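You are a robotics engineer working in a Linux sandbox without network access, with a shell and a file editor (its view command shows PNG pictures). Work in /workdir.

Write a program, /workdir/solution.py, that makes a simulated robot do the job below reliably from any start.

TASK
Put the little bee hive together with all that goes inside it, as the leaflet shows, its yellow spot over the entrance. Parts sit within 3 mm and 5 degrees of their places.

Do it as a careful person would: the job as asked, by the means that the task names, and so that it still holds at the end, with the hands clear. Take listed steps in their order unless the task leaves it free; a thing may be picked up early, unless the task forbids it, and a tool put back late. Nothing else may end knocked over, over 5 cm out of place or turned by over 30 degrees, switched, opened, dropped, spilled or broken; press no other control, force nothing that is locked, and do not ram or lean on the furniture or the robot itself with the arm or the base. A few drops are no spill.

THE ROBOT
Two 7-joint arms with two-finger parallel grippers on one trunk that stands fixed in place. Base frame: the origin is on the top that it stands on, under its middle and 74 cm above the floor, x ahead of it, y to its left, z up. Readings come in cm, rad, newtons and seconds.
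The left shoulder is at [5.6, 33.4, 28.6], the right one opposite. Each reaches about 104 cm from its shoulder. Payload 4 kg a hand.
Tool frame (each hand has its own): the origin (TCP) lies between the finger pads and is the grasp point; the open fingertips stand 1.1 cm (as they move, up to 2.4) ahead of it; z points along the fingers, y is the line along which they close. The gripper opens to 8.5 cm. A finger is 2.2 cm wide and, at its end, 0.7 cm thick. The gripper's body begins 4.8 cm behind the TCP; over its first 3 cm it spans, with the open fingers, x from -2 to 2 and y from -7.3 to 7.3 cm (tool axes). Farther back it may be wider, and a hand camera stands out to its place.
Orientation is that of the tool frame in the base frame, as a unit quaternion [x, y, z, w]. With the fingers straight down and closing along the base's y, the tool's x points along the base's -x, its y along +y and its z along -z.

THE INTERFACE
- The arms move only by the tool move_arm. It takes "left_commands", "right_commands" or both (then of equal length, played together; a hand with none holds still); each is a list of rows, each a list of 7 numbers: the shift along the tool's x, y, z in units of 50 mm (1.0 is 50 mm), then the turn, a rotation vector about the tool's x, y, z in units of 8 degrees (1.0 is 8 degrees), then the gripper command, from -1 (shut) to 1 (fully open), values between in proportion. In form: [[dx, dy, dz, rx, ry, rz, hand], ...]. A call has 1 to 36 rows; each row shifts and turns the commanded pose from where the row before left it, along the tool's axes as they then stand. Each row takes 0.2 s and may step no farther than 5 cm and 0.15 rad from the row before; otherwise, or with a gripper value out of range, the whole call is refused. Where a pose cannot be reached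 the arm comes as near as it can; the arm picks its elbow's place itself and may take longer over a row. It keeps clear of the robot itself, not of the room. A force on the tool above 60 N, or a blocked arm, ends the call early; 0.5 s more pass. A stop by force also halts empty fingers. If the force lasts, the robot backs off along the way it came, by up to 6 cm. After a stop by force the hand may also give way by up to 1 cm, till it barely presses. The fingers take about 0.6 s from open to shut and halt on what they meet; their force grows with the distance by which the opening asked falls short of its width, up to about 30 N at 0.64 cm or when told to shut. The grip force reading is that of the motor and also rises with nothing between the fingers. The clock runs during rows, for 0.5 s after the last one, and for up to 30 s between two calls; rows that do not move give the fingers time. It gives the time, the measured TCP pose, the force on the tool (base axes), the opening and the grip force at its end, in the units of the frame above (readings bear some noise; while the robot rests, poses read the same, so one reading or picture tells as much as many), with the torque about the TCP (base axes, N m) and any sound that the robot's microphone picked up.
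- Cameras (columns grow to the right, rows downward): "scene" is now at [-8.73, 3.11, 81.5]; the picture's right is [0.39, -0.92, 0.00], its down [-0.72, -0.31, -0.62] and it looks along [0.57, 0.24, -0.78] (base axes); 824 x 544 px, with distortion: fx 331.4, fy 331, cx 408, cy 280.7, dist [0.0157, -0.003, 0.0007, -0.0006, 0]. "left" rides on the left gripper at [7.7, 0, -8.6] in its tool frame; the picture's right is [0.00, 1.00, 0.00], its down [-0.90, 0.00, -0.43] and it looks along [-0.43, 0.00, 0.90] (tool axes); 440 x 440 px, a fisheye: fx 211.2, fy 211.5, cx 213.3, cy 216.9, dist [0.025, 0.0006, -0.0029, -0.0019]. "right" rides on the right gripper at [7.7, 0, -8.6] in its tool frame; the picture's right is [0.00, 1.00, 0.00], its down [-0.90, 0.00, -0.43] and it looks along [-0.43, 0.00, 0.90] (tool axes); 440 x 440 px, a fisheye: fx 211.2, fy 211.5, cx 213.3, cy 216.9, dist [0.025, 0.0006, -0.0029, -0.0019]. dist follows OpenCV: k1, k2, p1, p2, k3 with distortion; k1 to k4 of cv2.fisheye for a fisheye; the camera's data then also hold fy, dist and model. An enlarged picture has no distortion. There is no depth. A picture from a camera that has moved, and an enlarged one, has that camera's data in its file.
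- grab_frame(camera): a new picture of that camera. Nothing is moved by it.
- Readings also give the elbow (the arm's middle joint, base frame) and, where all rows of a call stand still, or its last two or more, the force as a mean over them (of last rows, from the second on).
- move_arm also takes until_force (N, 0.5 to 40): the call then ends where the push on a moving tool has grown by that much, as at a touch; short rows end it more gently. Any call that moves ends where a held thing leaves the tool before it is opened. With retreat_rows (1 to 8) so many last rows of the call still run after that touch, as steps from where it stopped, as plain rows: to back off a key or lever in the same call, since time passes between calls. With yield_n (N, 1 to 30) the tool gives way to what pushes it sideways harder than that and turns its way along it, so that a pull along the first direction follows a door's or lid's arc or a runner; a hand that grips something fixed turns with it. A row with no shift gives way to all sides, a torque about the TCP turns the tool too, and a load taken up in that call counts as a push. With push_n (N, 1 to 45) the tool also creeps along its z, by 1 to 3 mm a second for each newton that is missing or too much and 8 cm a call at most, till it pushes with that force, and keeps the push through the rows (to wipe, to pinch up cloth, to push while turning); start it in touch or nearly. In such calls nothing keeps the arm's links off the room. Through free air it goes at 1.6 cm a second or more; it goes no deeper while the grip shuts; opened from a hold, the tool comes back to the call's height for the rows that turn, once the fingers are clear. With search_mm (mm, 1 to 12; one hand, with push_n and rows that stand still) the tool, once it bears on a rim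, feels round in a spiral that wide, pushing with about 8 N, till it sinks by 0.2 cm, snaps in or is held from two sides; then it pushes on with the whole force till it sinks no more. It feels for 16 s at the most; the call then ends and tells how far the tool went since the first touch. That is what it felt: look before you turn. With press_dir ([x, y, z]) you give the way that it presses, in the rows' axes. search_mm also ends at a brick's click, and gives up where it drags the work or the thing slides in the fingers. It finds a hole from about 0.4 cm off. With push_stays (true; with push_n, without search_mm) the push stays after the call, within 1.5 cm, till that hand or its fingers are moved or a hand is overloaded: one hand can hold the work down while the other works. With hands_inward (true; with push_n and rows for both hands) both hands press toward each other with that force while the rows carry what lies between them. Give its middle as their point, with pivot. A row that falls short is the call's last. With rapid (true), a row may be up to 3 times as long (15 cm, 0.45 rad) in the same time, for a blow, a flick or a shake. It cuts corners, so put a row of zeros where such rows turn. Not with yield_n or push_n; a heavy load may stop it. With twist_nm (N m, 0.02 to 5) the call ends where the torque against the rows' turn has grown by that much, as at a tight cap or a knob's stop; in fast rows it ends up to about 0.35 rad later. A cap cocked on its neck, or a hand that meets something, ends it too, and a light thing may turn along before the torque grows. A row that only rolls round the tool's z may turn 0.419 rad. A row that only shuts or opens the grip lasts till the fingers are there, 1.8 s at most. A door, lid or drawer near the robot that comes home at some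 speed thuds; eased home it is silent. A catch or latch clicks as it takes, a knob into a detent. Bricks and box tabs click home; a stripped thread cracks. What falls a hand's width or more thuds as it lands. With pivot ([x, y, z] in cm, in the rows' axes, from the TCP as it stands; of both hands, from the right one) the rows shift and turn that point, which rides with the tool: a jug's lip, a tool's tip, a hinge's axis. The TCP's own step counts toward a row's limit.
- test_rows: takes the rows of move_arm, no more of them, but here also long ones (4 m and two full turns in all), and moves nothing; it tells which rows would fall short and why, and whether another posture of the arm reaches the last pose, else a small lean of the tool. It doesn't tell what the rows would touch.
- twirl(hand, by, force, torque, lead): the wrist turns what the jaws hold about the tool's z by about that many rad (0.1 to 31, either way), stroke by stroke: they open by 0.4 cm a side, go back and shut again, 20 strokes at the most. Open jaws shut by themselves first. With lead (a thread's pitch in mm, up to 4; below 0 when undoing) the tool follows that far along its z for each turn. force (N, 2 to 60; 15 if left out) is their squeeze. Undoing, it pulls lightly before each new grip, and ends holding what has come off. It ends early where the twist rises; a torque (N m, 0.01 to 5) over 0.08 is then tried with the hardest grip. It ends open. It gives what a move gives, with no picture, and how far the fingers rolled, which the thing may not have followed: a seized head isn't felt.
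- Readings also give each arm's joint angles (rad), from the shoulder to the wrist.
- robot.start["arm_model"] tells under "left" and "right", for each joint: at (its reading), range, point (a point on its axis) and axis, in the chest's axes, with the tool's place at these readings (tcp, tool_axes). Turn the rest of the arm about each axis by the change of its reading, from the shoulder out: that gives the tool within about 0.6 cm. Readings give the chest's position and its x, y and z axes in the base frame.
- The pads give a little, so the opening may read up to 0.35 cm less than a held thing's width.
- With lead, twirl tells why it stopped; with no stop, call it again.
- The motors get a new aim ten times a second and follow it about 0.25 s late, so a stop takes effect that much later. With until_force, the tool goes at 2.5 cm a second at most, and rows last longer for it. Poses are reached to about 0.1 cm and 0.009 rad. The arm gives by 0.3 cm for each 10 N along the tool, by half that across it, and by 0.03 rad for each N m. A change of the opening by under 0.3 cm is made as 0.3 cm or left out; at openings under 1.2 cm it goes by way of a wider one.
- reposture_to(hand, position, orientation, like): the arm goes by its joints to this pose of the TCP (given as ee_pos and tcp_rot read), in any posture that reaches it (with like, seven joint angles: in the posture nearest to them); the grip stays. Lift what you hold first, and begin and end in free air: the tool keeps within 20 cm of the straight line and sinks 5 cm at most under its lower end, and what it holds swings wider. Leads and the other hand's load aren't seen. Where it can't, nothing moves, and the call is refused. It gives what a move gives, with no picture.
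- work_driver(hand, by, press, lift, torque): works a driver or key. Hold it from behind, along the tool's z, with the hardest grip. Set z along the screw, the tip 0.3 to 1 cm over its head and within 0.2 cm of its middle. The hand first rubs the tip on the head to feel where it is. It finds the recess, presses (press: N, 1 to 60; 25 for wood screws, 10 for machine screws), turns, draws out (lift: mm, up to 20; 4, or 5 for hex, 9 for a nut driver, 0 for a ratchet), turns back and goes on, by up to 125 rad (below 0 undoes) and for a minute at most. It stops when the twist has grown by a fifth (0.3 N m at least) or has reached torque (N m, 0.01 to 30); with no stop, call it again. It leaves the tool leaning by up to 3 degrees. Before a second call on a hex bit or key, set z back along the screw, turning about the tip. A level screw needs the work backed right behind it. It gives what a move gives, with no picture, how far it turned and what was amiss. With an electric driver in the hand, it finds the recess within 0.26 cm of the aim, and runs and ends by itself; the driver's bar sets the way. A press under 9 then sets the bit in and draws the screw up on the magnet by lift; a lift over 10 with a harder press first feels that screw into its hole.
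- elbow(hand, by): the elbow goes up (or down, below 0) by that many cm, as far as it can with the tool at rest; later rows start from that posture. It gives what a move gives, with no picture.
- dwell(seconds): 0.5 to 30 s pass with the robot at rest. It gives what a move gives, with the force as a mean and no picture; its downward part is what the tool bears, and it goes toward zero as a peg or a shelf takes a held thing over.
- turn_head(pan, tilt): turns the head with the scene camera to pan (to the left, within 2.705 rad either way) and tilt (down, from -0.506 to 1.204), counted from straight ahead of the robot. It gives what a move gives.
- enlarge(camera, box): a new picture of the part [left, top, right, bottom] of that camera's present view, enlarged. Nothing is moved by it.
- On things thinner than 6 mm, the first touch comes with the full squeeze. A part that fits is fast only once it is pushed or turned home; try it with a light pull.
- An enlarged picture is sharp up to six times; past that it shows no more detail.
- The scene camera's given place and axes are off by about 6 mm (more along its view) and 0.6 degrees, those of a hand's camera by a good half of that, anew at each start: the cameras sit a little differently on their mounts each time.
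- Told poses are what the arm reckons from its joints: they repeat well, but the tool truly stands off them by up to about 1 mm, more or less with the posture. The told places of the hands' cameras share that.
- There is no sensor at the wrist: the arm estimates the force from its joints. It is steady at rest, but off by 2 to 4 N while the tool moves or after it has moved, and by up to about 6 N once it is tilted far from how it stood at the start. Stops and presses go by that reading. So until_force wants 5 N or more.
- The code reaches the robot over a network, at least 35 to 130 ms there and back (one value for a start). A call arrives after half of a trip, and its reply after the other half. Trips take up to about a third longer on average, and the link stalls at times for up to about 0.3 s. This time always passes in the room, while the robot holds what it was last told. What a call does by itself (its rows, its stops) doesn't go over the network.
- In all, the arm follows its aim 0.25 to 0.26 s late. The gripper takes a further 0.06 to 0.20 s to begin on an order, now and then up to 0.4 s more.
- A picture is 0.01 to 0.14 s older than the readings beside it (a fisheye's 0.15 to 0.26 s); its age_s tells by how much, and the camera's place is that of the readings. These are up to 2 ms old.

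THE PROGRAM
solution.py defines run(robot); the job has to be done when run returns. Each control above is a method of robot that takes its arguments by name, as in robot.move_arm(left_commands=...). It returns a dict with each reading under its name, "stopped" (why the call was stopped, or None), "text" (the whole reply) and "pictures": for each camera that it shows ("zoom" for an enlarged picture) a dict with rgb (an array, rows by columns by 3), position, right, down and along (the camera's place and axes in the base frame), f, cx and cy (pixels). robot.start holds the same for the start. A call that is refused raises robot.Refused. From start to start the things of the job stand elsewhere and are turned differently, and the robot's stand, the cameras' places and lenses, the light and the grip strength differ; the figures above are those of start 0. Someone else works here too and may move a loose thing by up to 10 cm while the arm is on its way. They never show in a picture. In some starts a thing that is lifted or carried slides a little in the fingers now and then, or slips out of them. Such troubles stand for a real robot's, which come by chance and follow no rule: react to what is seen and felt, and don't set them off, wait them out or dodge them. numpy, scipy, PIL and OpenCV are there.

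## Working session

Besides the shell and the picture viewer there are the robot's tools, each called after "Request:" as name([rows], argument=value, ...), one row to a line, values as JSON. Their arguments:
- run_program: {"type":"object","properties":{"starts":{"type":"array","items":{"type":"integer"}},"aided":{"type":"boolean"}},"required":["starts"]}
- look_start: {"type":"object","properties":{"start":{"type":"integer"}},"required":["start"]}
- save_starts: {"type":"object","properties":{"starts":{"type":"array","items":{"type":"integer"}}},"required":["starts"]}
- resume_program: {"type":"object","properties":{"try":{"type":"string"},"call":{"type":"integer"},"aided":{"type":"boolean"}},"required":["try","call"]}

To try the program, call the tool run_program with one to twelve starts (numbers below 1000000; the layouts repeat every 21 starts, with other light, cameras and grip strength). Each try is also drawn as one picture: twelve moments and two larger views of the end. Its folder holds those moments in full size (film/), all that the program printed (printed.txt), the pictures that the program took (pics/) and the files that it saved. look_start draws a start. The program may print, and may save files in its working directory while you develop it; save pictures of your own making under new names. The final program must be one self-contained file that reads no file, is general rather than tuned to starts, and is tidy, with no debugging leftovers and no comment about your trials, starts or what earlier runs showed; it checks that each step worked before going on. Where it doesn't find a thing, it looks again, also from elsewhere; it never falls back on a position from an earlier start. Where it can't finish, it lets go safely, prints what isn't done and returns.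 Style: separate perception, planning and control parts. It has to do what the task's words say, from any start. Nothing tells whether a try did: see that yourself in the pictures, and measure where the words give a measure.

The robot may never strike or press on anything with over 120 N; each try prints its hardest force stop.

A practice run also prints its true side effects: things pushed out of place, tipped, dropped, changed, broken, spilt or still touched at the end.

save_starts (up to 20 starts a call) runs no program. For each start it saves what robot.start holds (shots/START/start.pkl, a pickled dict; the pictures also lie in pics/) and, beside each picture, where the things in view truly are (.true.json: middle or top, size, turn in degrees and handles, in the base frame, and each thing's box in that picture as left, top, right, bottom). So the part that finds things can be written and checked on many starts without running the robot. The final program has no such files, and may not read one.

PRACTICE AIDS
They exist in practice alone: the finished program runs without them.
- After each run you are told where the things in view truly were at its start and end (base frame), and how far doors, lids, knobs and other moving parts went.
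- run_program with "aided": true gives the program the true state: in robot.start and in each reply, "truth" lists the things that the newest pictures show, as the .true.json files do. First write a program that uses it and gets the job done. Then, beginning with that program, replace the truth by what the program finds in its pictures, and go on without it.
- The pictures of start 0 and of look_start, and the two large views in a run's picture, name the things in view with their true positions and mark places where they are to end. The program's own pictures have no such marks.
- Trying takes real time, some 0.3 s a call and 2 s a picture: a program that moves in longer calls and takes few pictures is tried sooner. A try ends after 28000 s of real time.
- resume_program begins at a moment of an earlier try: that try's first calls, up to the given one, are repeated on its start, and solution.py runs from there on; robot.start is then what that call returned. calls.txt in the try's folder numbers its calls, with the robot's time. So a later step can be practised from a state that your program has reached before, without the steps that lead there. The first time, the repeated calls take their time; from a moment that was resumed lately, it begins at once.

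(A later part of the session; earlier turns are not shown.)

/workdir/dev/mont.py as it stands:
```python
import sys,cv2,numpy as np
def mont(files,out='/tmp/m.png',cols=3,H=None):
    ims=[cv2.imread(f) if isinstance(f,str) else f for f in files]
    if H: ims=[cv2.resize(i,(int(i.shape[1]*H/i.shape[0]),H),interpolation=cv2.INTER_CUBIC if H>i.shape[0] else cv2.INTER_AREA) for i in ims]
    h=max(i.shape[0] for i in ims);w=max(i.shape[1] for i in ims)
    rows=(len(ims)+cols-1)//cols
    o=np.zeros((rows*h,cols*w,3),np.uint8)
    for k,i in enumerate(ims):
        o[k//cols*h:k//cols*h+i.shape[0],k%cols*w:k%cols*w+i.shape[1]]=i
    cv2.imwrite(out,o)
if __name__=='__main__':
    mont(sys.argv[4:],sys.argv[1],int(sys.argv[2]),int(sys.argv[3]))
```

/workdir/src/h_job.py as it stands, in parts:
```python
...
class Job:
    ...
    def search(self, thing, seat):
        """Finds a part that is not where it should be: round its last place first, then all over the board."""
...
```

```bash
cd /workdir; cat src/h_job.py; cat dev/tail.py
```

```text
# ======================================================================== the job

WORK_AREA = np.array([(39, -40, 0), (83, 64, 8)], float)  # the part of the table that both arms serve
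ATTEMPTS = 14
GUARD = 8.0  # N
GATE = 0.8  # a part over its entry, for the last look before it goes in
NUDGES = 0.08 * np.array([0 * X, -X, X, 0 * X, -Y, Y])  # off the seat, for one try after another


class Job:
    def __init__(self, robot):
        self.rig, self.scene = Rig(robot), Scene()
        self.planner = Planner(self.scene)
        self.hand = "left"  # the one at work
        self.held = None  # the plan of the part that is in a hand
        self.home = None  # the tool's pose where it took that part up
        self.least_width = 0.0  # of the fingers while the part is between them
        self.rolls = cycle((0, 1.3, -1.3, 0.6, 1.9, -0.6))  # of the hand for one look after another
        self.doubts = []

    # -------------------------------------------------------------------- looking

    def look(self, camera, points=None):
        rig = self.rig
        solids = [solid for hand in HANDS for solid in hand_solids(rig.tool(hand), rig.width(hand), hand != camera)]
        limbs = np.concatenate([np.linspace(rig.reading[f"{hand}_elbow"], joint, 10) for hand in HANDS
                                for joint in (shoulder(hand), wrist_of(rig.tool(hand)))])
        return View(rig.picture(camera, points), self.scene.mounts[camera], solids, limbs)

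    def look_at_seat(self, plan):
        """Views of a part and its seat from the hand at work, the idle hand and the head."""
        near = np.concatenate([plan.thing.corners, transform(plan.seat(plan.entry), plan.thing.shape.corners)])
        return [self.look(self.hand, box_round(near, 2)),
                self.look(other_hand(self.hand), box_round(np.concatenate([near, plan.base.corners]), 0.5)),
                self.look("scene", box_round(np.concatenate([near, self.scene.hive[0].corners]), 0.5))]

    def clear_view(self):
        """Brings both arms up and aside, elbows high, and turns the head to the table."""
        rig = self.rig
        rig.move({hand: [shifted(rig.tool(hand), Z * (36 - rig.tool(hand)[2, 3])),
                         pose((48, 36 * side, 36), rig.tool(hand)[:3, :3])] for hand, side in HANDS.items()})
        for hand, side in HANDS.items():
            rig.raise_elbow(hand, pose((52, 42 * side, 34), -0.26 * Y) @ FACING)
        rig.face(WORK_AREA.mean(0))

    def survey(self):
        """Finds the whole kit: the large parts with the head, then all of it from above."""
        rig, scene = self.rig, self.scene
        area, views = WORK_AREA[:, :2], []
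        for aside, height in ((21, 22), (13, 27), (29, 25)):
            head = self.look("scene", box_round(WORK_AREA))
            scene.discover([head], LANDMARKS, area)
            middle = np.mean(bounds(scene.corners) if len(scene.things) > 2 else WORK_AREA, 0)
            hands = []
            for roll in (0, 1.4, -1.4) if aside > 20 else (0, 1.4):
                rig.move({hand: [station(middle + Y * aside * side, roll * side, height)]
                          for hand, side in HANDS.items()}, rest=3)
                hands += [self.look(hand) for hand in HANDS]
            scene.discover(hands, LANDMARKS, area)
            scene.calibrate(head, hands)
            views = [*views[:7], head, *hands]
            scene.discover(views, KIT, area)
            if not scene.missing(KIT):
                scene.refine(views)
                scene.hive = [scene.one("floor")]
                return
        raise Impasse("not found: " + ", ".join(scene.missing(KIT)))

    def search(self, thing, seat):
        """Finds a part that is not where it should be: round its last place first, then all over the board."""
        scene, last = self.scene, thing.middle
        thing.settled = False
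        patches = transform(scene.one("board").pose, np.outer((-33, -11, 11, 33), Y))
        views = []
        for point, reach in ((last, 13), (last, 17), *((patch, 21) for patch in patches[length(patches - last).argsort()])):
            aside = point[1] - scene.hive[0].middle[1]
            self.take_turn(self.hand if aside * HANDS[self.hand] > -12 else other_hand(self.hand))
            area = scene.area(point, reach)
            region = box_round(np.c_[area, (0, 12)])
            views = views[:2] if point is last else []
            for _ in range(2):
                self.travel(self.hand, self.planner.lookout(self.hand, point, next(self.rolls)), FULL_OPENING)
                views.append(self.look(self.hand, region))
            views += [self.look(other_hand(self.hand), region), self.look("scene", region)]
            if scene.hive_evidence(views) < SURE:
                scene.trace_hive(views)
            if scene.recover(views, thing, area, [thing.pose, seat()]):
                return
        raise Impasse(f"the {thing.kind} is nowhere to be seen")

    # -------------------------------------------------------------------- moving

    def check(self, stopped):
        """Notes where the held part has got to, and whether it is still held."""
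        plan = self.held
        if plan and plan.hand == self.hand:
            plan.thing.pose = self.rig.tool(plan.hand) @ inverse(plan.grip.tool)
        if plan and (self.rig.width(plan.hand) < self.least_width or "left the tool" in (stopped or "")):
            self.held = None
            raise Setback("the part slipped out")

    def go(self, waypoints, speed, hand=None, rest=2):
        stopped = self.rig.move({hand or self.hand: waypoints}, speed, rest=rest)
        self.check(stopped)
        if stopped:
            raise Setback(stopped)

    def feel_towards(self, goal, speed, guard=GUARD):
        """Moves until the hand or its load meets something. True if it got to the goal."""
        rig = self.rig
        before, last_stop = rig.force(self.hand), None
        for _ in range(3):
            stopped = rig.move({self.hand: [goal]}, speed, guard)
            self.check(stopped)
            if not stopped or length(rig.force(self.hand) - before) > 0.7 * guard \
                    or last_stop is not None and rig.offset(self.hand, last_stop) < 0.4:
                break
            last_stop = rig.tool(self.hand)
        return not stopped

    def rise(self, height, speed=GENTLE):
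        self.go([shifted(self.rig.tool(self.hand), Z * height)], speed, rest=0)

    def way_to(self, hand, goal, load, room, rise=0.0):
        rig, other = self.rig, other_hand(hand)
        carried = self.held.thing if self.held and self.held.hand == hand else None
        way = route(hand, rig.tool(hand), goal, load,
                    self.planner.obstacles(carried) + hand_solids(rig.tool(other), rig.width(other)), room, rise)
        if way is None:
            raise Setback("there is no way for the hand")
        return way

    def travel(self, hand, goal, opening):
        """Takes an empty hand to a pose, over everything in between."""
        rig = self.rig
        if rig.offset(hand, goal) > 1 or abs(rig.opening[hand] - opening) > 0.3:
            way = self.way_to(hand, goal, lambda tool: hand_solids(tool, opening), EMPTY_ROOM)
            rig.opening[hand] = opening
            self.go(way, FAST, hand, rest=3)

    def take_turn(self, hand):
        """Gives the work to one hand; the other goes to watch."""
        self.hand = hand
        self.travel(other_hand(hand), self.planner.post(other_hand(hand)), FULL_OPENING)

    def carry(self, goal):
        """Lifts the held part free, all the way with care where it is in the hive, and takes it to a pose."""
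        part, hive = self.held.thing.corners, np.concatenate([thing.corners for thing in self.scene.hive])
        low, high = bounds(hive)
        inside = ((part.mean(0) > low) & (part.mean(0) < high))[:2].all()
        height = max(2.0, (high[2] + 0.5 - part[:, 2].min()) * inside)
        if not self.feel_towards(shifted(self.rig.tool(self.hand), Z * height), GENTLE, 2 * GUARD):
            raise Setback("the part is stuck")
        rise = max(LIFT - height, 0) if self.home is not None else 0
        self.go(self.way_to(self.hand, goal, self.held.load, LOADED_ROOM, rise), CARRYING)
        if self.rig.offset(self.hand, goal) > 2:
            raise Setback("the arm falls short")

    # -------------------------------------------------------------------- taking

    def pick(self, plan):
        """Takes a part up. False if it turned out to lie elsewhere and needs a new plan."""
        scene, thing, planned = self.scene, plan.thing, plan.grasp
        self.take_turn(plan.hand)
        self.travel(self.hand, plan.drawn_back(planned), plan.opening)
        views = [self.look(self.hand, box_round(thing.corners, 3)), self.look("scene", box_round(scene.corners))]
        if not thing.settled or tilt_of(thing.pose) > 0.1:
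            views += [self.look(camera, box_round(thing.corners, 5)) for camera in (other_hand(self.hand), "scene")]
        scene.refresh(views)
        if not scene.confirm(views, thing):
            raise Setback("the part is not where it was")
        if length(plan.grasp[:3, 3] - planned[:3, 3]) > 1 or angle_between(plan.grasp, planned) > 0.15:
            return False
        self.grasp(plan)
        self.home = self.rig.tool(self.hand)
        return True

    def grasp(self, plan):
        """Brings the fingers round a part from just off it, sees that it is between them, and shuts them."""
        rig, thing = self.rig, plan.thing
        self.go([plan.drawn_back(plan.grasp)], 1.5 * GENTLE, rest=0)
        if rig.offset(self.hand, plan.drawn_back(plan.grasp)) > 1:
            raise Setback("the arm falls short")
        self.feel_towards(plan.grasp, GENTLE / 2)
        views = [self.look(self.hand, box_round(thing.corners, 2)), self.look("scene", box_round(thing.corners, 4))]
        if not self.scene.confirm(views, thing) or rig.offset(self.hand, plan.grasp) > 0.9:
            raise Setback("the part is not between the fingers")
        self.squeeze(plan.grip.width, HANDLING[thing.kind].soft)
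        self.held, thing.settled = plan, False

    def squeeze(self, width, soft):
        """Shuts the fingers on a part; on a soft one by small steps, and only until it is held."""
        rig = self.rig
        for opening in np.arange(width + 0.27, width - 0.7, -0.31) if soft else (0,):
            rig.jaws(self.hand, opening)
            if rig.width(self.hand) < width and rig.reading[f"{self.hand}_grasp_force"] > 4.5:
                break
        if not max(width - 0.38, 0.12) < rig.width(self.hand) < width + 0.3:
            raise Setback("the fingers did not close on the part")
        self.least_width = 0.7 * opening + 0.3 * rig.width(self.hand)

    def hand_over(self, step, giver):
        """Holds a part out and takes it with the other hand. Returns that hand's plan."""
        rig, thing, planned = self.rig, giver.thing, giver.taker
        self.carry(giver.tool())
        self.hand, tool = planned.hand, rig.tool(giver.hand)
        try:
            self.travel(self.hand, planned.drawn_back(planned.grasp, STAGE), planned.opening)
            self.measure(giver, [self.look(camera, box_round(thing.corners, 3)) for camera in (*HANDS, "scene")])
            taker = next((plan for plan in self.planner.takers(step, giver, tool) if within_reach(plan.hand, plan.grasp)
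                          and angle_between(plan.grasp, rig.tool(self.hand)) < 0.45), None)
            if taker is None:
                raise Setback("the part cannot be taken over as it is held")
            rig.opening[self.hand] = taker.opening
            self.grasp(taker)
        except Setback:
            self.back_off(STAGE)
            self.take_turn(giver.hand)
            raise
        self.home = None
        self.let_go(giver, STAGE)
        self.take_turn(taker.hand)
        return taker

    def let_go(self, plan, room=HOVER):
        self.held = None if self.held is plan else self.held
        self.rig.jaws(plan.hand, plan.released)
        self.go([plan.drawn_back(self.rig.tool(plan.hand), room)], 1.5 * GENTLE, plan.hand)

    def back_off(self, distance):
        """Opens the empty hand and draws it back along its fingers."""
        rig = self.rig
        rig.jaws(self.hand, max(rig.opening[self.hand], rig.width(self.hand) + 0.6, 1.6))
        rig.move({self.hand: [rig.tool(self.hand) @ pose(-distance * Z)]}, 1.5 * GENTLE)

    def put_down(self):
        """Sets the held part down where it was taken up, or else at a free spot."""
        goal = self.planner.resting_place(self.held) if self.home is None else self.home
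        if self.rig.offset(self.hand, goal) > 2.5:
            self.carry(shifted(goal, Z * LIFT))
        self.feel_towards(shifted(goal, -0.1 * Z), GENTLE / 2)
        self.let_go(self.held)

    # -------------------------------------------------------------------- fitting

    def measure(self, plan, views=None):
        """Sees how the part sits in the fingers and where the hive stands."""
        tool, before = self.rig.tool(plan.hand), plan.thing.pose
        if not self.scene.measure(views or self.look_at_seat(plan), plan.thing, tool):
            plan.thing.pose = before
            raise Setback("the held part or the hive cannot be made out")
        plan.grip = replace(plan.grip, tool=inverse(plan.thing.pose) @ tool)

    def settle(self, goal, point):
        stopped = self.rig.settle(self.hand, goal, point)
        self.check(stopped)
        return not stopped

    def align(self, plan):
        """Brings the part upright to the gate, right over its entry. False if it can't."""
        gate = plan.entry + GATE
        for _ in range(4):
            if not self.feel_towards(plan.tool(gate), GENTLE / 2):
                return False
            self.measure(plan)
            miss = plan.thing.corners - transform(plan.seat(gate), plan.thing.shape.corners)
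            if length(miss * (1, 1, 0.5)).max() < 0.3:
                return self.settle(plan.tool(gate), plan.seat(gate)[:3, 3])
        return False

    def centre(self, plan, height):
        """Lowers the part in its guides and brings its top right over the seat. False if it doesn't hang there."""
        tool, top = plan.tool(height), Z * plan.thing.shape.high[2]
        if not self.feel_towards(tool, GENTLE / 2):
            return False
        self.measure(plan)
        point = transform(tool @ inverse(plan.grip.tool), top)
        miss = (transform(plan.seat(), top) - point) * (1, 1, 0)
        return seated(plan.thing, plan.seat(height), slack=2.5) and self.settle(shifted(tool, miss), point + miss)

    def touch_down(self, goal, press=0.0):
        """Sets the part down on its place, pushes it home if it needs that, and eases off."""
        before = self.rig.force(self.hand)
        self.feel_towards(shifted(goal, -Z * (0.1 + 0.04 * press)), CREEPING, max(press, GUARD))
        push = (self.rig.force(self.hand) - before)[2]
        if push > 5:
            self.rise(0.03 * (push - 2), CREEPING)

    def lower(self, plan):
        """Lets the part down from the gate. True if it may be let go where it then is."""
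        drop = self.planner.drop(plan)
        if drop is None:
            raise Setback("the part sits badly in the fingers")
        legs = [(plan.entry - 0.5, CREEPING), (drop + 0.8, GENTLE / 2)] if plan.entry > drop + 3 else []
        if all(self.feel_towards(plan.tool(height), speed) for height, speed in legs):
            if drop == 0:
                self.touch_down(plan.tool(), plan.press)
            elif self.centre(plan, drop):
                return True
        self.measure(plan)
        return seated(plan.thing, plan.seat())

    def insert(self, plan):
        """Takes the held part to the hive, lets it into its seat and sees how it sits there."""
        self.carry(plan.tool(plan.entry + APPROACH))
        self.measure(plan)
        place = plan.place
        for nudge in NUDGES:
            plan.place = shifted(place, nudge)
            if self.align(plan) and self.lower(plan):
                break
            self.rise(max(plan.seat(plan.entry + GATE + 0.5)[2, 3] - plan.thing.pose[2, 3], 0.5))
        else:
            raise Setback("the part does not go in")
        self.let_go(plan)
        plan.thing.pose = plan.seat()
        if not self.scene.measure(self.look_at_seat(plan), plan.thing):
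            raise Setback("the part is not at its seat")

    def build_in(self, step):
        """Brings the next part to its seat, whatever happens to it on the way."""
        thing, seat, lost = self.planner.next_part(step), lambda: self.planner.seat(step), False
        for _ in range(ATTEMPTS):
            try:
                if lost:
                    self.put_down() if self.held else self.back_off(3)
                    self.search(thing, seat)
                elif plan := self.planner.plan(step, thing):
                    if self.pick(plan):
                        self.insert(self.hand_over(step, plan) if plan.taker else plan)
                elif seated(thing, seat(), slack=2):
                    break
                else:
                    self.search(thing, seat)
                lost = False
            except Setback:
                lost = True
            if not lost and seated(thing, seat()):
                break
        if self.held or not seated(thing, seat(), slack=2):
            raise Impasse(f"the {step.kind} could not be brought to its seat")
        if not seated(thing, seat(), slack=1.15):
            self.doubts.append(step.kind)
        self.scene.take_in(thing, seat())

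    def stand_back(self):
        """Leaves both hands empty and clear of the hive."""
        if self.held:
            self.feel_towards(shifted(self.rig.tool(self.hand), -Z * self.held.thing.corners[:, 2].min()), GENTLE)
            self.let_go(self.held)
        for hand in HANDS if self.scene.hive else ():
            self.travel(hand, self.planner.post(hand), FULL_OPENING)


def run(robot):
    job, left = Job(robot), list(STEPS)
    try:
        job.clear_view()
        job.survey()
        while left:
            job.build_in(left[0])
            left.pop(0)
    except (Impasse, robot.Refused) as reason:
        print(f"Stopped: {reason}. Not in place: {', '.join(step.kind for step in left)}.")
    try:
        job.stand_back()
    except (Setback, robot.Refused) as reason:
        print(f"The hands could not go back to their posts: {reason}.")
    if job.doubts:
        print(f"Not quite in place: {', '.join(job.doubts)}.")
    elif not left:
        print("The hive is together.")


# ---- development harness
import pickle, time, traceback, zlib
np.set_printoptions(precision=2, suppress=True, linewidth=200)
NAMES = {'hive floor':'floor','entrance block':'block','hive body':'body','queen excluder':'excluder','wax frame':'frame','frame feeder':'feeder','fondant block':'fondant','crown board':'crown','feed hole cork':'cork','queen cell plug':'plug','hive roof':'roof'}
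class D: armed=False; todo=0; noplan=0; log=None; t=0; truth=[]; snaps=[]; notes=[]; job=None; pics=0; depth=0
def L(*a):
    print('%6.1f'%D.t, *a, file=D.log, flush=True)
def NOTE(*a):
    L('!!',*a); D.notes.append('%.0f '%D.t+' '.join(map(str,a))[:110])
class Proxy:
    def __init__(s,r): s._r=r; s.start=r.start; s.Refused=r.Refused
    def __getattr__(s,n):
        f=getattr(s._r,n)
        def g(**k):
            if n=='move_arm' and D.armed and not k.get('until_force'):
                key=D.job.hand+'_commands';rows=[list(x) for x in k[key]];D.armed=False
                c=int(D.rs.uniform(.05,1)*len(rows));shut=rows[0][6];op=min(1,2*(D.job.held.grip.width+1.5)/8.5-1)
                rows=rows[:c]+[x[:6]+[op] for x in rows[c:c+2]];rows=rows[:34]
                f(**{key:rows+[[0]*6+[op]]});r=f(**{key:[[0]*6+[shut]]});r['stopped']='the held thing left the tool (injected)'
                D.t=r['time_s'];NOTE('INJECT',D.job.held.thing.kind,c,'at',r[D.job.hand+'_ee_pos']);return r
            r=f(**k); D.t=r.get('time_s',D.t)
            if n in('grab_frame','enlarge'): D.pics+=1
            if 'truth' in r: D.truth=r['truth']
            if r.get('stopped'): L('   stop:',r['stopped'][:90],[r[h+'_ft_force'] for h in HANDS if h+'_commands' in k])
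            for l in r.get('text','').split('\n'):
                if 'heard' in l: NOTE(l)
            return r
        return g
def TR(thing):
    c=[t for t in D.truth if NAMES.get(t['name'])==thing.kind]
    if not c: return '-'
    t=min(c,key=lambda t:length(np.array(t['centre'])-thing.middle))
    return 'true %s y%s t%s err %s'%(t['centre'],t['yaw'],t['tilt'],thing.middle-t['centre'])
def PS(thing): return '%s %s %s'%(thing.kind,thing.middle,np.degrees(turn_of(thing.pose)).round(1))
_vi=View.__init__
def vi(s,picture,mount,solids,limbs):
    _vi(s,picture,mount,solids,limbs); r=D.job.rig
    s.meta=dict(pic={k:v for k,v in picture.items() if k!='rgb'},crc=zlib.crc32(np.ascontiguousarray(picture['rgb']).tobytes()),cam=[c for c,m in D.job.scene.mounts.items() if m is mount][0],limbs=limbs,tools={h:r.tool(h) for h in HANDS},widths={h:r.width(h) for h in HANDS})
View.__init__=vi
def wrap_scene(name):
    f=getattr(Scene,name)
    def g(s,views,*a):
        thing=a[0] if a and isinstance(a[0],Thing) else None
        snap=dict(name=name,t=D.t,views=[v.meta for v in views],mounts={c:m.error.copy() for c,m in s.mounts.items()},settled=[t.settled for t in s.things],things=[(t.kind,t.pose.copy()) for t in s.things],hive=[s.things.index(t) for t in s.hive],thing=s.things.index(thing) if thing else None,args=a[1:] if thing else a,truth=D.truth)
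        before=[t.pose.copy() for t in s.things];t0=time.process_time()
        r=f(s,views,*a); dt=time.process_time()-t0
        snap['after']=[(t.kind,t.pose.copy()) for t in s.things];snap['result']=r;D.snaps.append(snap);n=len(D.snaps)-1
        if thing:
            b=before[s.things.index(thing)]
            L('  #%d'%n,name,r,PS(thing),'moved',thing.middle-transform(b,thing.shape.middle),'ev %.2f'%evidence(views,thing,s.things),[round(evidence([v],thing,s.things),2) for v in views],'hive %.2f'%s.hive_evidence(views) if name=='measure' else '',TR(thing),'cpu %.1f'%dt)
        elif name=='trace_hive': NOTE('#%d trace_hive'%n,r,s.hive[0].middle-transform(before[s.things.index(s.hive[0])],s.hive[0].shape.middle))
        elif name=='refresh': L('  #%d refresh'%n,'cpu %.1f'%dt,np.array([evidence(views,t,s.things,9) for t in s.things]))
        else: L('  #%d'%n,name,len(s.things),'cpu %.1f'%dt)
        return r
    setattr(Scene,name,g)
for n in('discover','confirm','recover','trace_hive','refresh','measure'): wrap_scene(n)
def wrap(cls,name,pre=None,post=None):
    f=getattr(cls,name)
    def g(s,*a,**k):
        if pre: pre(s,*a,**k)
        try: r=f(s,*a,**k)
        except (Setback,Impasse) as e:
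            if not hasattr(e,'seen'): e.seen=1; NOTE(type(e).__name__,name,e)
            raise
        if post: post(s,r,*a,**k)
        return r
    setattr(cls,name,g)
def MS(plan,h=0):
    sh,ti,tu=miss_of(plan.thing,plan.seat(h)); return '%s tilt %.1f turn %.1f'%(sh,np.degrees(ti),np.degrees(tu))
def TRM(plan):
    g=lambda th:min([t for t in D.truth if NAMES.get(t['name'])==th.kind] or [dict(centre=[np.nan]*3)],key=lambda t:length(np.array(t['centre'])-th.middle))['centre']
    return np.array(g(plan.thing))-g(plan.base)-(transform(plan.seat(),plan.thing.shape.middle)-plan.base.middle)
wrap(Job,'__init__',pre=lambda s,r:setattr(D,'job',s))
wrap(Job,'survey',post=lambda s,r:[L(' ',PS(t),TR(t)) for t in s.scene.things])
wrap(Job,'build_in',pre=lambda s,st:(L('=====',st.kind),SAVE()))
LR=lambda t:np.degrees(lean_and_roll(t))[[0,1,3]].round()
wrap(Planner,'plan',post=lambda s,p,*a:NOTE('no plan') if not p else L(' plan',p.hand,LR(p.grasp),LR(p.tool()),'w',p.grip.width,'open',p.opening,*(('TAKER',p.tool()[:3,3],LR(p.seat()@p.taker.grip.tool),LR(p.taker.tool())) if p.taker else ())))
wrap(Job,'grasp',post=lambda s,r,p:L(' grasped',s.rig.width(s.hand),s.rig.reading[s.hand+'_grasp_force'],'F',s.rig.force(s.hand)))
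wrap(Job,'feel_towards',post=lambda s,r,g,*a:L('   feel',r,s.rig.tool(s.hand)[:3,3]-g[:3,3],'F',s.rig.force(s.hand)))
wrap(Rig,'settle',post=lambda s,r,h,g,*a:L('   settle',s.tool(h)[:3,3]-g[:3,3],'%.3f'%angle_between(s.tool(h),g)))
def offs(s,r,w,sp,hand=None,**k):
    h=hand or s.hand;o=s.rig.offset(h,w[-1])
    if o>.6: NOTE('SHORT go',h,s.rig.tool(h)[:3,3]-w[-1][:3,3],'%.2f'%o)
wrap(Job,'go',post=offs)
wrap(Job,'measure',post=lambda s,r,p,*a:None if a else L('   held miss',MS(p),'true',TRM(p)))
wrap(Job,'align',post=lambda s,r,p:L(' align',r))
wrap(Job,'centre',post=lambda s,r,p,h:L(' centre',r))
wrap(Job,'lower',post=lambda s,r,p,*a:L(' lower',r) if r else NOTE('lower failed',p.thing.kind,MS(p)))
wrap(Job,'insert',post=lambda s,r,p:L(' inspect',MS(p),'true',TRM(p)) if seated(p.thing,p.seat()) else NOTE('unseated',p.thing.kind,MS(p)))
wrap(Job,'hand_over',post=lambda s,r,*a:NOTE('handed over',r.thing.kind))
wrap(Job,'search',post=lambda s,r,t,*a:NOTE('found',PS(t),TR(t)[-22:]))
for n in('put_down','back_off','search','carry','let_go','hand_over','pick'): wrap(Job,n,pre=lambda s,*a,n=n:L(' >',n))
def SAVE(): pickle.dump(D.snaps,open('snaps.pkl','wb'))
import os,re
START=int(re.findall(r'start(\d+)',os.getcwd())[-1]) if 'start' in os.getcwd() else 0
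D.rs=np.random.default_rng(START)
if 1000<=START<9000:
    ATTEMPTS=10
    _carry,_build,_plan=Job.carry,Job.build_in,Planner.plan
    def carry(s,goal):
        D.armed=D.todo>0;D.todo-=1
        try: _carry(s,goal)
        finally: D.armed=False
    def plan(s,*a):
        p=_plan(s,*a);D.noplan+=not p
        if D.noplan>1: raise Impasse('no plan twice')
        return p
    def build(s,st):
        D.todo=int(D.rs.uniform()<TORTURE.get(st.kind,0));D.noplan=0;n=len(s.scene.hive);th=s.planner.next_part(st)
        try: _build(s,st)
        except Impasse:
            NOTE('SKIP',st.kind)
            if st.kind in('body','feeder','crown') or s.held or gap(solids_of([th]),solids_of(s.scene.hive),1)<.3 and th.middle[2]>8: raise
            if st.kind=='frame': th.kind='wasted';SHAPES['wasted']=SHAPES['frame']
    Job.carry,Job.build_in,Planner.plan=carry,build,plan
    TORTURE=dict(block=1,body=.5,excluder=.5,frame=.4,feeder=1,fondant=1,crown=1,cork=1,plug=1,roof=1)
_run=run
def run(robot):
    D.log=open('log.txt','w'); 
    try: _run(Proxy(robot))
    except Exception: L(traceback.format_exc()); print(traceback.format_exc()[-700:])
    SAVE(); print('t %.0f pics %d cpu %.0f'%(D.t,D.pics,time.process_time())); print('\n'.join([n for n in D.notes if not re.search('heard|slipped out|SHORT',n)][:(40 if START>=1000 else 12)]))
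```

View /workdir/start0/pics/000_scene.png

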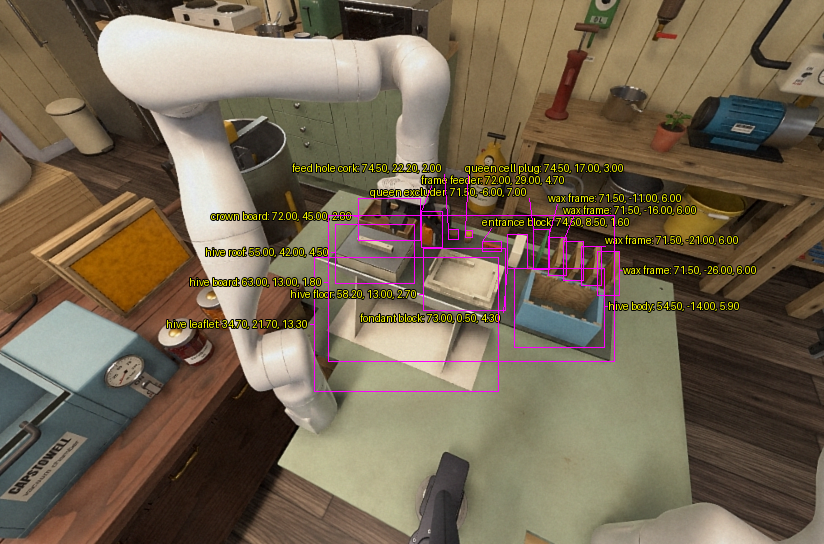

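```bash
cd /workdir; ls runs; ls runs/*015_start1010* ; cat dev/snap.py; grep -n -A60 '===== excluder' runs/*015_start1010*/log.txt | cut -c1-230 | head -120
```

```text
002_start1
003_start0
004_start0
005_start0
006_start0
007_start0
008_start0
009_start0
010_start1
010_start2
010_start3
010_start4
011_start10
011_start11
011_start12
011_start13
011_start14
011_start15
011_start16
011_start5
011_start6
011_start7
011_start8
011_start9
012_start0
012_start1
012_start2
012_start3
013_start0
013_start1
013_start2
013_start3
014_start4
014_start5
014_start6
014_start7
015_start1008
015_start1010
015_start1013
015_start1016
calls.txt
film
film.png
log.txt
pics
printed.txt
snaps.pkl
solution.py
import sys,time,glob,pickle,zlib,os
sys.path.insert(0,'/workdir/dev')
exec(''.join(open(f).read() for f in sorted(glob.glob('/workdir/src/*.py'))))
from mont import mont
np.set_printoptions(precision=2,suppress=True,linewidth=190)
NAMES = {'hive floor':'floor','entrance block':'block','hive body':'body','queen excluder':'excluder','wax frame':'frame','frame feeder':'feeder','fondant block':'fondant','crown board':'crown','feed hole cork':'cork','queen cell plug':'plug','hive roof':'roof'}
class Run:
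    def __init__(s,name):
        s.dir='/workdir/runs/'+name;s.snaps=pickle.load(open(s.dir+'/snaps.pkl','rb'));f=s.dir+'/crc.pkl'
        if not os.path.exists(f): pickle.dump({zlib.crc32(np.ascontiguousarray(cv2.imread(p)[...,::-1]).tobytes()):p for p in glob.glob(s.dir+'/pics/*.png')},open(f,'wb'))
        s.crc=pickle.load(open(f,'rb'))
    def load(s,n,after=False):
        d=s.snaps[n];sc=Scene();sc.things=[Thing(k,p.copy()) for k,p in d['after' if after else 'things']];sc.hive=[sc.things[i] for i in d['hive']]
        for t,v in zip(sc.things,d.get('settled',())): t.settled=v
        for c,e in d['mounts'].items(): sc.mounts[c].error=e.copy()
        V=[]
        for m in d['views']:
            pic=dict(m['pic'],rgb=np.ascontiguousarray(cv2.imread(s.crc[m['crc']])[...,::-1]))
            V.append(View(pic,sc.mounts[m['cam']],[x for h in HANDS for x in hand_solids(m['tools'][h],m['widths'][h],h!=m['cam'])],m['limbs']));V[-1].meta=m
        return sc,V,(sc.things[d['thing']] if d['thing'] is not None else None),d
def truth(d,thing):
    c=[t for t in d['truth'] if NAMES.get(t['name'])==thing.kind]
    return min(c,key=lambda t:length(np.array(t['centre'])-thing.middle)) if c else dict(centre=[np.nan]*3,tilt=0,yaw=0)
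def draw(view,things,scenery,scale=1,crop=None):
    im=cv2.resize(view.rgb[...,::-1],None,fx=scale,fy=scale,interpolation=cv2.INTER_CUBIC)
    for k,t in enumerate(things):
        P,_=view.edges_of(t,scenery)
        for u in (view.project(P)+.5)*scale-.5: cv2.circle(im,tuple((u*16).round().astype(int)),12,(255,0,255) if k==0 else (255,255,0),-1,cv2.LINE_AA,4)
    if crop:
        u=view.project(things[0].middle)*scale;r=int(max(view.scale(things[0].middle)*things[0].shape.radius*crop*scale,30))
        im=cv2.getRectSubPix(im,(2*r,2*r),tuple(map(float,u)))
    return im
def show(run,ns,out='/tmp/m.png',crop=1.3,H=400,cols=3):
    R=Run(run);ims=[]
    for n in ns:
        sc,V,t,d=R.load(n,True)
        ims+=[draw(v,[t]+without(sc.hive,t),sc.things,2,crop) for v in V]
    mont(ims,out,cols,H)
if __name__=='__main__': show(sys.argv[1],list(map(int,sys.argv[2:])))
83: 209.5 ===== excluder
84- 209.5  plan right [ -0. -23.  -0.] [ -0. -23.  -0.] w 0.4 open 2.4
85- 209.5  > pick
86- 217.2   #21 refresh cpu 0.2 [0.84 0.85 0.79 0.89 0.92 0.73 0.85 0.84 0.84 0.85 0.84 0.85 0.92 0.92 0.79 0.86]
87- 217.2   #22 confirm True excluder [66.48 -0.99  6.95] [-0.   0.  -0.3] moved [-0.03  0.01 -0.  ] ev 0.86 [0.95, 0.84]  true [66.5, -1.0, 7.0] y90.0 t0 err [-0.02  0.01 -0.05] cpu 0.7
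88- 222.6    feel True [-0.02  0.03  0.02] F [-1.6  0.7 -0.7]
89- 222.6   #23 confirm True excluder [66.5  -1.02  6.95] [-0.  -0.  -0.3] moved [ 0.02 -0.03 -0.  ] ev 0.79 [0.82, 0.78]  true [66.5, -1.0, 7.0] y90.0 t0 err [ 0.   -0.02 -0.05] cpu 0.7
90- 224.6  grasped 0.36 18.7 F [-1.5  0.6 -0.7]
91- 224.6  > carry
92- 226.0    feel True [0.03 0.   0.03] F [-1.4  1.3 -2.7]
93- 231.4   #24 measure True excluder [52.08 21.04 21.98] [ 0.3 -0.2 -0.3] moved [ 0.05  0.01 -0.05] ev 0.74 [0.71, 0.67, 0.82] hive 0.82 true [52.1, 21.0, 22.0] y90.0 t0 err [-0.02  0.04 -0.02] cpu 1.5
94- 231.4    held miss [ 0.07 -0.06 13.83] tilt 0.3 turn 0.0 true [ 0.09 -0.1  13.85]
95- 234.7    feel True [ 0.02  0.01 -0.04] F [-1.   0.  -2.1]
96- 234.7   #25 measure True excluder [52.08 21.15 20.32] [ 0.3 -0.1 -0.3] moved [0.03 0.01 0.01] ev 0.73 [0.79, 0.67, 0.81] hive 0.82 true [52.0, 21.1, 20.4] y90.0 t0 err [ 0.08  0.05 -0.08] cpu 1.4
97- 234.7    held miss [ 0.06  0.06 12.17] tilt 0.3 turn 0.0 true [-0.01 -0.   12.25]
98- 237.3    settle [-0.01 -0.08  0.02] 0.005
99- 237.3  align True
100- 239.5    feel True [-0.02  0.02  0.02] F [-2.3  1.3 -0.4]
101- 246.3    feel True [ 0.05 -0.03  0.5 ] F [-1.2  0.7  4.6]
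102- 248.4    stop: stopped in row 8 (right hand): the force on the tool changed by as much as was asked; the  [[-2.4, 0.0, -0.5]]
103- 250.4    stop: stopped in row 7 (right hand): the force on the tool changed by as much as was asked; the  [[-2.5, -0.9, 0.2]]
104- 250.4    feel False [0.36 0.06 1.12] F [-2.5 -0.9  0.2]
105- 250.4   #26 measure True excluder [52.36 21.3   9.18] [ 1.1  1.9 -0.3] moved [-0.09  0.15 -0.  ] ev 0.63 [0.91, 0.63, 0.58] hive 0.65 true [52.1, 21.1, 9.3] y90.0 t3 err [ 0.26  0.2  -0.12] cpu 1.3
106- 250.4    held miss [0.02 0.16 1.03] tilt 2.2 turn 0.1 true [-0.01 -0.    0.95]
107- 250.4 !! lower failed excluder [0.02 0.16 1.03] tilt 2.2 turn 0.1
108- 257.7    feel True [ 0.07 -0.02  0.02] F [-1.   0.9 -1.3]
109- 257.7   #27 measure True excluder [52.15 21.   20.42] [-0.8  0.4 -0.4] moved [-0.16 -0.15  0.05] ev 0.74 [0.75, 0.67, 0.82] hive 0.82 true [52.1, 21.0, 20.5] y90.0 t1 err [ 0.05 -0.   -0.08] cpu 1.4
110- 257.7    held miss [ 0.33 -0.11 12.27] tilt 0.9 turn 0.2 true [ 0.28 -0.1  12.35]
111- 260.1    feel True [ 0.01 -0.05  0.05] F [-1.3  0.9 -1.7]
112- 260.1   #28 measure True excluder [51.83 21.04 20.41] [-0.3 -0.1 -0.4] moved [ 0.01 -0.    0.01] ev 0.73 [0.69, 0.67, 0.81] hive 0.82 true [51.8, 21.0, 20.4] y90.0 t1 err [0.03 0.04 0.01] cpu 1.4
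113- 260.1    held miss [ 0.   -0.05 12.26] tilt 0.3 turn 0.3 true [-0.02 -0.1  12.25]
114- 263.7    settle [0.   0.05 0.03] 0.007
115- 263.7  align True
116- 265.8    feel True [-0.05  0.    0.02] F [-1.8  1.6 -1. ]
117- 272.6    feel True [ 0.17 -0.03  0.45] F [-1.1  1.1  3.7]
118- 274.7    stop: stopped in row 7 (right hand): the force on the tool changed by as much as was asked; the  [[0.1, 0.7, -1.9]]
119- 274.7    feel False [ 0.3  -0.05  1.22] F [ 0.1  0.7 -1.9]
120- 274.7   #29 measure True excluder [52.19 21.15  9.27] [ 0.7  1.  -0.2] moved [-0.03  0.08 -0.01] ev 0.65 [0.92, 0.65, 0.62] hive 0.73 true [52.0, 21.1, 9.4] y90.0 t2 err [ 0.19  0.05 -0.13] cpu 1.3
121- 274.7    held miss [0.14 0.03 1.12] tilt 1.2 turn 0.0 true [ 0.08 -0.    1.15]
122- 274.7 !! lower failed excluder [0.14 0.03 1.12] tilt 1.2 turn 0.0
123- 281.5    feel True [-0.03  0.01  0.02] F [-2.2  1.2 -0.4]
124- 281.5   #30 measure True excluder [52.16 21.05 20.43] [-0.3 -0.8 -0.1] moved [-0.   -0.06  0.06] ev 0.75 [0.83, 0.68, 0.82] hive 0.82 true [52.1, 21.0, 20.5] y90.0 t1 err [ 0.06  0.05 -0.07] cpu 1.4
125- 281.5    held miss [ 0.18 -0.04 12.28] tilt 0.9 turn 0.1 true [ 0.12 -0.1  12.35]
126- 286.0    settle [-0.02  0.07  0.04] 0.005
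127- 286.0  align True
128- 288.4    feel True [-0.03  0.02  0.43] F [-2.3  1.6  2.5]
129- 291.4    stop: stopped in row 12 (right hand): the force on the tool changed by as much as was asked; the [[-3.6, 2.3, 0.5]]
130- 293.7    stop: stopped in row 9 (right hand): the force on the tool changed by as much as was asked; the  [[-2.8, 1.1, 0.4]]
131- 295.6    stop: stopped in row 7 (right hand): the force on the tool changed by as much as was asked; the  [[-3.5, 1.3, -1.0]]
132- 295.6    feel False [-0.07 -0.02  7.75] F [-3.5  1.3 -1. ]
133- 295.6   #31 measure False excluder [52.46 21.06 17.88] [ -0.1 -14.4  -0.4] moved [ 0.56 -0.01  1.18] ev 0.33 [0.71, 0.26, 0.3] hive 0.54 true [53.8, 21.1, 17.5] y90.0 t29 err [-1.34 -0.04  0.38] cpu 1.4
134- 295.6 !! Setback measure the held part or the hive cannot be made out
135- 295.6  > put_down
136- 295.6  > carry
137- 299.3    feel True [ 0.07 -0.07 -0.  ] F [-1.5  2.1 -2.4]
138- 307.8    stop: stopped in row 12 (right hand): the force on the tool changed by as much as was asked; the [[-2.6, 1.5, -1.3]]
139- 309.1    stop: stopped in row 3 (right hand): the force on the tool changed by as much as was asked; the  [[-2.4, 1.7, -1.3]]
140- 309.1    feel False [0.01 0.   0.87] F [-2.4  1.7 -1.3]
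141- 309.1  > let_go
142- 312.2  > search
143- 324.0   #32 recover True excluder [71.11 -0.95  6.95] [  0.6 180.   -0. ] moved [ 4.84 -0.04 -0.86] ev 0.71 [0.72, 0.78, 0.61, 0.82]  true [71.1, -1.0, 7.0] y90.0 t0 err [ 0.01  0.05 -0.05] cpu 19.6
```

```bash
cd /workdir; python3 - <<'E'
import glob,re,numpy as np
rows=[]
for f in sorted(glob.glob('runs/01[345]_*/log.txt')):
    kind=None;prev=''
    for l in open(f):
        m=re.search(r'===== (\w+)',l)
        if m: kind=m.group(1)
        m=re.search(r'feel True \[(.*?)\] F \[(.*?)\]',l)
        if m:
            d=np.array(m.group(1).split(),float);F=np.array(m.group(2).split(),float)
            rows.append((f[5:18],kind,l[:7],d,F,prev[7:30].strip()))
        if 'held miss' not in l: prev=l
z=np.array([r[3][2] for r in rows]);print(len(z),np.percentile(z,[1,5,50,80,90,95,99]))
import collections
c=collections.defaultdict(list)
for r in rows:
    if r[3][2]>.12: c[r[1],r[5][:9]].append(r[3][2])
for k,v in c.items(): print(k,len(v),np.round(sorted(v),2)[-12:])
E
```

```text
894 [-0.09   -0.07    0.01    0.05    0.1     0.1335  0.64  ]
('block', 'align Tru') 7 [0.14 0.16 0.18 0.18 0.19 0.2  0.21]
('body', 'align Tru') 8 [0.13 0.13 0.13 0.15 0.16 0.16 0.16 0.21]
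('excluder', 'feel True') 7 [0.13 0.13 0.45 0.5  0.51 0.51 0.61]
('cork', 'align Tru') 6 [0.61 0.64 0.64 0.64 0.68 0.71]
('plug', 'stop: sto') 6 [0.38 0.41 0.7  0.7  0.73 0.75]
('plug', 'feel True') 1 [0.29]
('plug', '!! SHORT ') 4 [0.13 0.16 0.26 0.37]
('crown', 'align Tru') 2 [0.14 0.14]
('cork', 'stop: sto') 1 [0.64]
('roof', 'feel True') 13 [0.13 0.13 0.13 0.13 0.13 0.13 0.13 0.13 0.13 0.15 0.16 0.16]
('cork', '#75 confi') 1 [0.15]
('excluder', 'stop: sto') 1 [0.5]
('plug', 'align Tru') 1 [0.75]
('excluder', 'align Tru') 1 [0.43]
('frame', 'align Tru') 1 [0.14]
('block', '#8 confir') 1 [0.14]
```

```bash
cd /workdir; grep -n -B14 -A10 -m1 'no way' runs/015_start1013/log.txt | cut -c1-220; echo; grep -n -B8 -A3 -m2 'no plan' runs/015_start1010/log.txt | cut -c1-220; cat dev/plan2.py
```

```text
83- 223.9 ===== excluder
84- 223.9  plan right [ -0. -15.  -0.] [ -0. -15.  -1.] w 0.4 open 2.4
85- 223.9  > pick
86- 231.7   #21 refresh cpu 0.2 [0.82 0.89 0.75 0.9  0.91 0.7  0.81 0.81 0.85 0.84 0.85 0.78 0.94 0.89 0.79 0.88]
87- 231.7   #22 confirm True excluder [66.37 -6.    6.95] [ 0.   0.  -0.1] moved [-0.01 -0.02  0.  ] ev 0.82 [0.83, 0.83]  true [66.5, -6.0, 7.0] y90.0 t0 err [-0.13  0.   -0.05] cpu 0.7
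88- 237.3    feel True [-0.03 -0.01 -0.04] F [ 1.5 -1.   1. ]
89- 237.3   #23 confirm True excluder [66.36 -6.01  6.95] [ 0.   0.  -0.5] moved [-0.02 -0.01 -0.  ] ev 0.79 [0.8, 0.79]  true [66.5, -6.0, 7.0] y90.0 t0 err [-0.14 -0.01 -0.05] cpu 0.7
90- 239.6  grasped 0.36 15.6 F [ 0.9  0.1 -0.3]
91- 239.6  > carry
92- 241.0    feel True [0.06 0.   0.04] F [ 1.7 -0.4 -1. ]
93- 246.9 !! INJECT excluder 17 at [52.33, 14.83, 29.25]
94- 246.9 !! Setback go the part slipped out
95- 246.9  > back_off
96- 249.4  > search
97: 254.5 !! Setback search there is no way for the hand
98- 254.5  > back_off
99- 257.0  > search
100- 257.0 !! Setback search there is no way for the hand
101- 257.0  > back_off
102- 259.2  > search
103- 259.2 !! Setback search there is no way for the hand
104- 259.2  > back_off
105- 261.4  > search
106- 261.4 !! Setback search there is no way for the hand
107- 261.4  > back_off

299- 601.9  > carry
300- 603.2    feel True [-0.03  0.03  0.03] F [ 0.6  2.3 -1.8]
301- 608.6 !! INJECT feeder 12 at [54.02, 25.33, 25.03]
302- 608.6 !! Setback go the part slipped out
303- 608.6  > back_off
304- 611.0  > search
305- 626.5   #73 recover True feeder [56.61 31.73  4.65] [ 0.  0. -3.] moved [  2.61   6.4  -15.98] ev 0.77 [0.8, 0.7, 0.74, 0.86]  true [56.5, 31.7, 4.7] y87.0 t0 err [ 0.11  0.03 -0.05] cpu 16.9
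306- 626.5 !! found feeder [56.61 31.73  4.65] [ 0.  0. -3.] rr [ 0.11  0.03 -0.05]
307: 626.5 !! no plan
308- 626.5  > search
309- 653.3   #74 recover True feeder [56.58 31.7   4.65] [ 0.  0. -3.] moved [-0.03 -0.03  0.  ] ev 0.78 [0.76, 0.76, 0.76, 0.83]  true [56.5, 31.7, 4.7] y87.0 t0 err [ 0.08 -0.   -0.05] cpu 16.8
310- 653.3 !! found feeder [56.58 31.7   4.65] [ 0.  0. -3.] rr [ 0.08 -0.   -0.05]
311: 653.3 !! no plan
312- 653.3 !! Impasse build_in no plan twice
313- 653.3 !! SKIP feeder
import sys;sys.path.insert(0,'/workdir/dev')
from plan1 import *
rs=np.random.default_rng(int(sys.argv[1]));N=int(sys.argv[2]);kinds=sys.argv[3:]
def state(O,k):
    sc,P=mk(O)
    for st in STEPS[:k]:
        th=P.next_part(st);th.pose=P.seat(st);sc.hive.append(th)
    return sc,P
for k,st in enumerate(STEPS):
  if kinds and st.kind not in kinds or k in(4,5): continue
  for li,lie in enumerate(SHAPES[st.kind].lies):
    if li in(2,4) or st.kind in ROUND and li==3 or st.kind=='fondant' and li==5: continue
    out=[];T=time.time()
    for n in range(N):
        O=[(63,13,0),(58,13,0),(58,18,0)][n%3];sc,P=state(O,k);th=P.next_part(st);home=th.middle
        for _ in range(300):
            c=home+(P.seat(st)[:3,3]-home)*rs.uniform(0,1)+rs.normal(0,4,3);c[2]=BOARD_HEIGHT
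            th.pose=pose(c,Z*rs.uniform(0,7))@pose(-transform(lie,th.shape.middle)*(1,1,0))@lie
            if (abs((th.middle-O)[:2])<(15,42)).all() and gap(solids_of([th]),solids_of(t for t in sc.things if t is not th and t.kind!='board'),1)>0.2: break
        else: out.append('?');continue
        relabel(th);seq='';p0=th.pose
        try:
            p=P.plan(st,th)
            if not p: raise Setback('no plan')
            le=lambda t:round(np.degrees(length(lean_and_roll(t)[:3])))
            seq='%s%d>%d'%(p.hand[0],le(p.grasp),le(p.tool()))
            if p.taker: seq+=',%d>%d'%(le(p.seat()@p.taker.grip.tool),le(p.taker.tool()))
            if not route(p.hand,P.post(p.hand),p.drawn_back(p.grasp),lambda t:hand_solids(t,p.opening),P.around(p)+solids_of([th]),4): seq+='NOWAY'
        except Setback as e: seq+='FAIL(%s %s)'%(str(e)[3:7],(transform(p0,th.shape.middle)-O)[:2].round())
        out.append(seq)
    print(k,st.kind,'lie',li,'%.0fs'%(time.time()-T),' '.join(out),flush=True)
```

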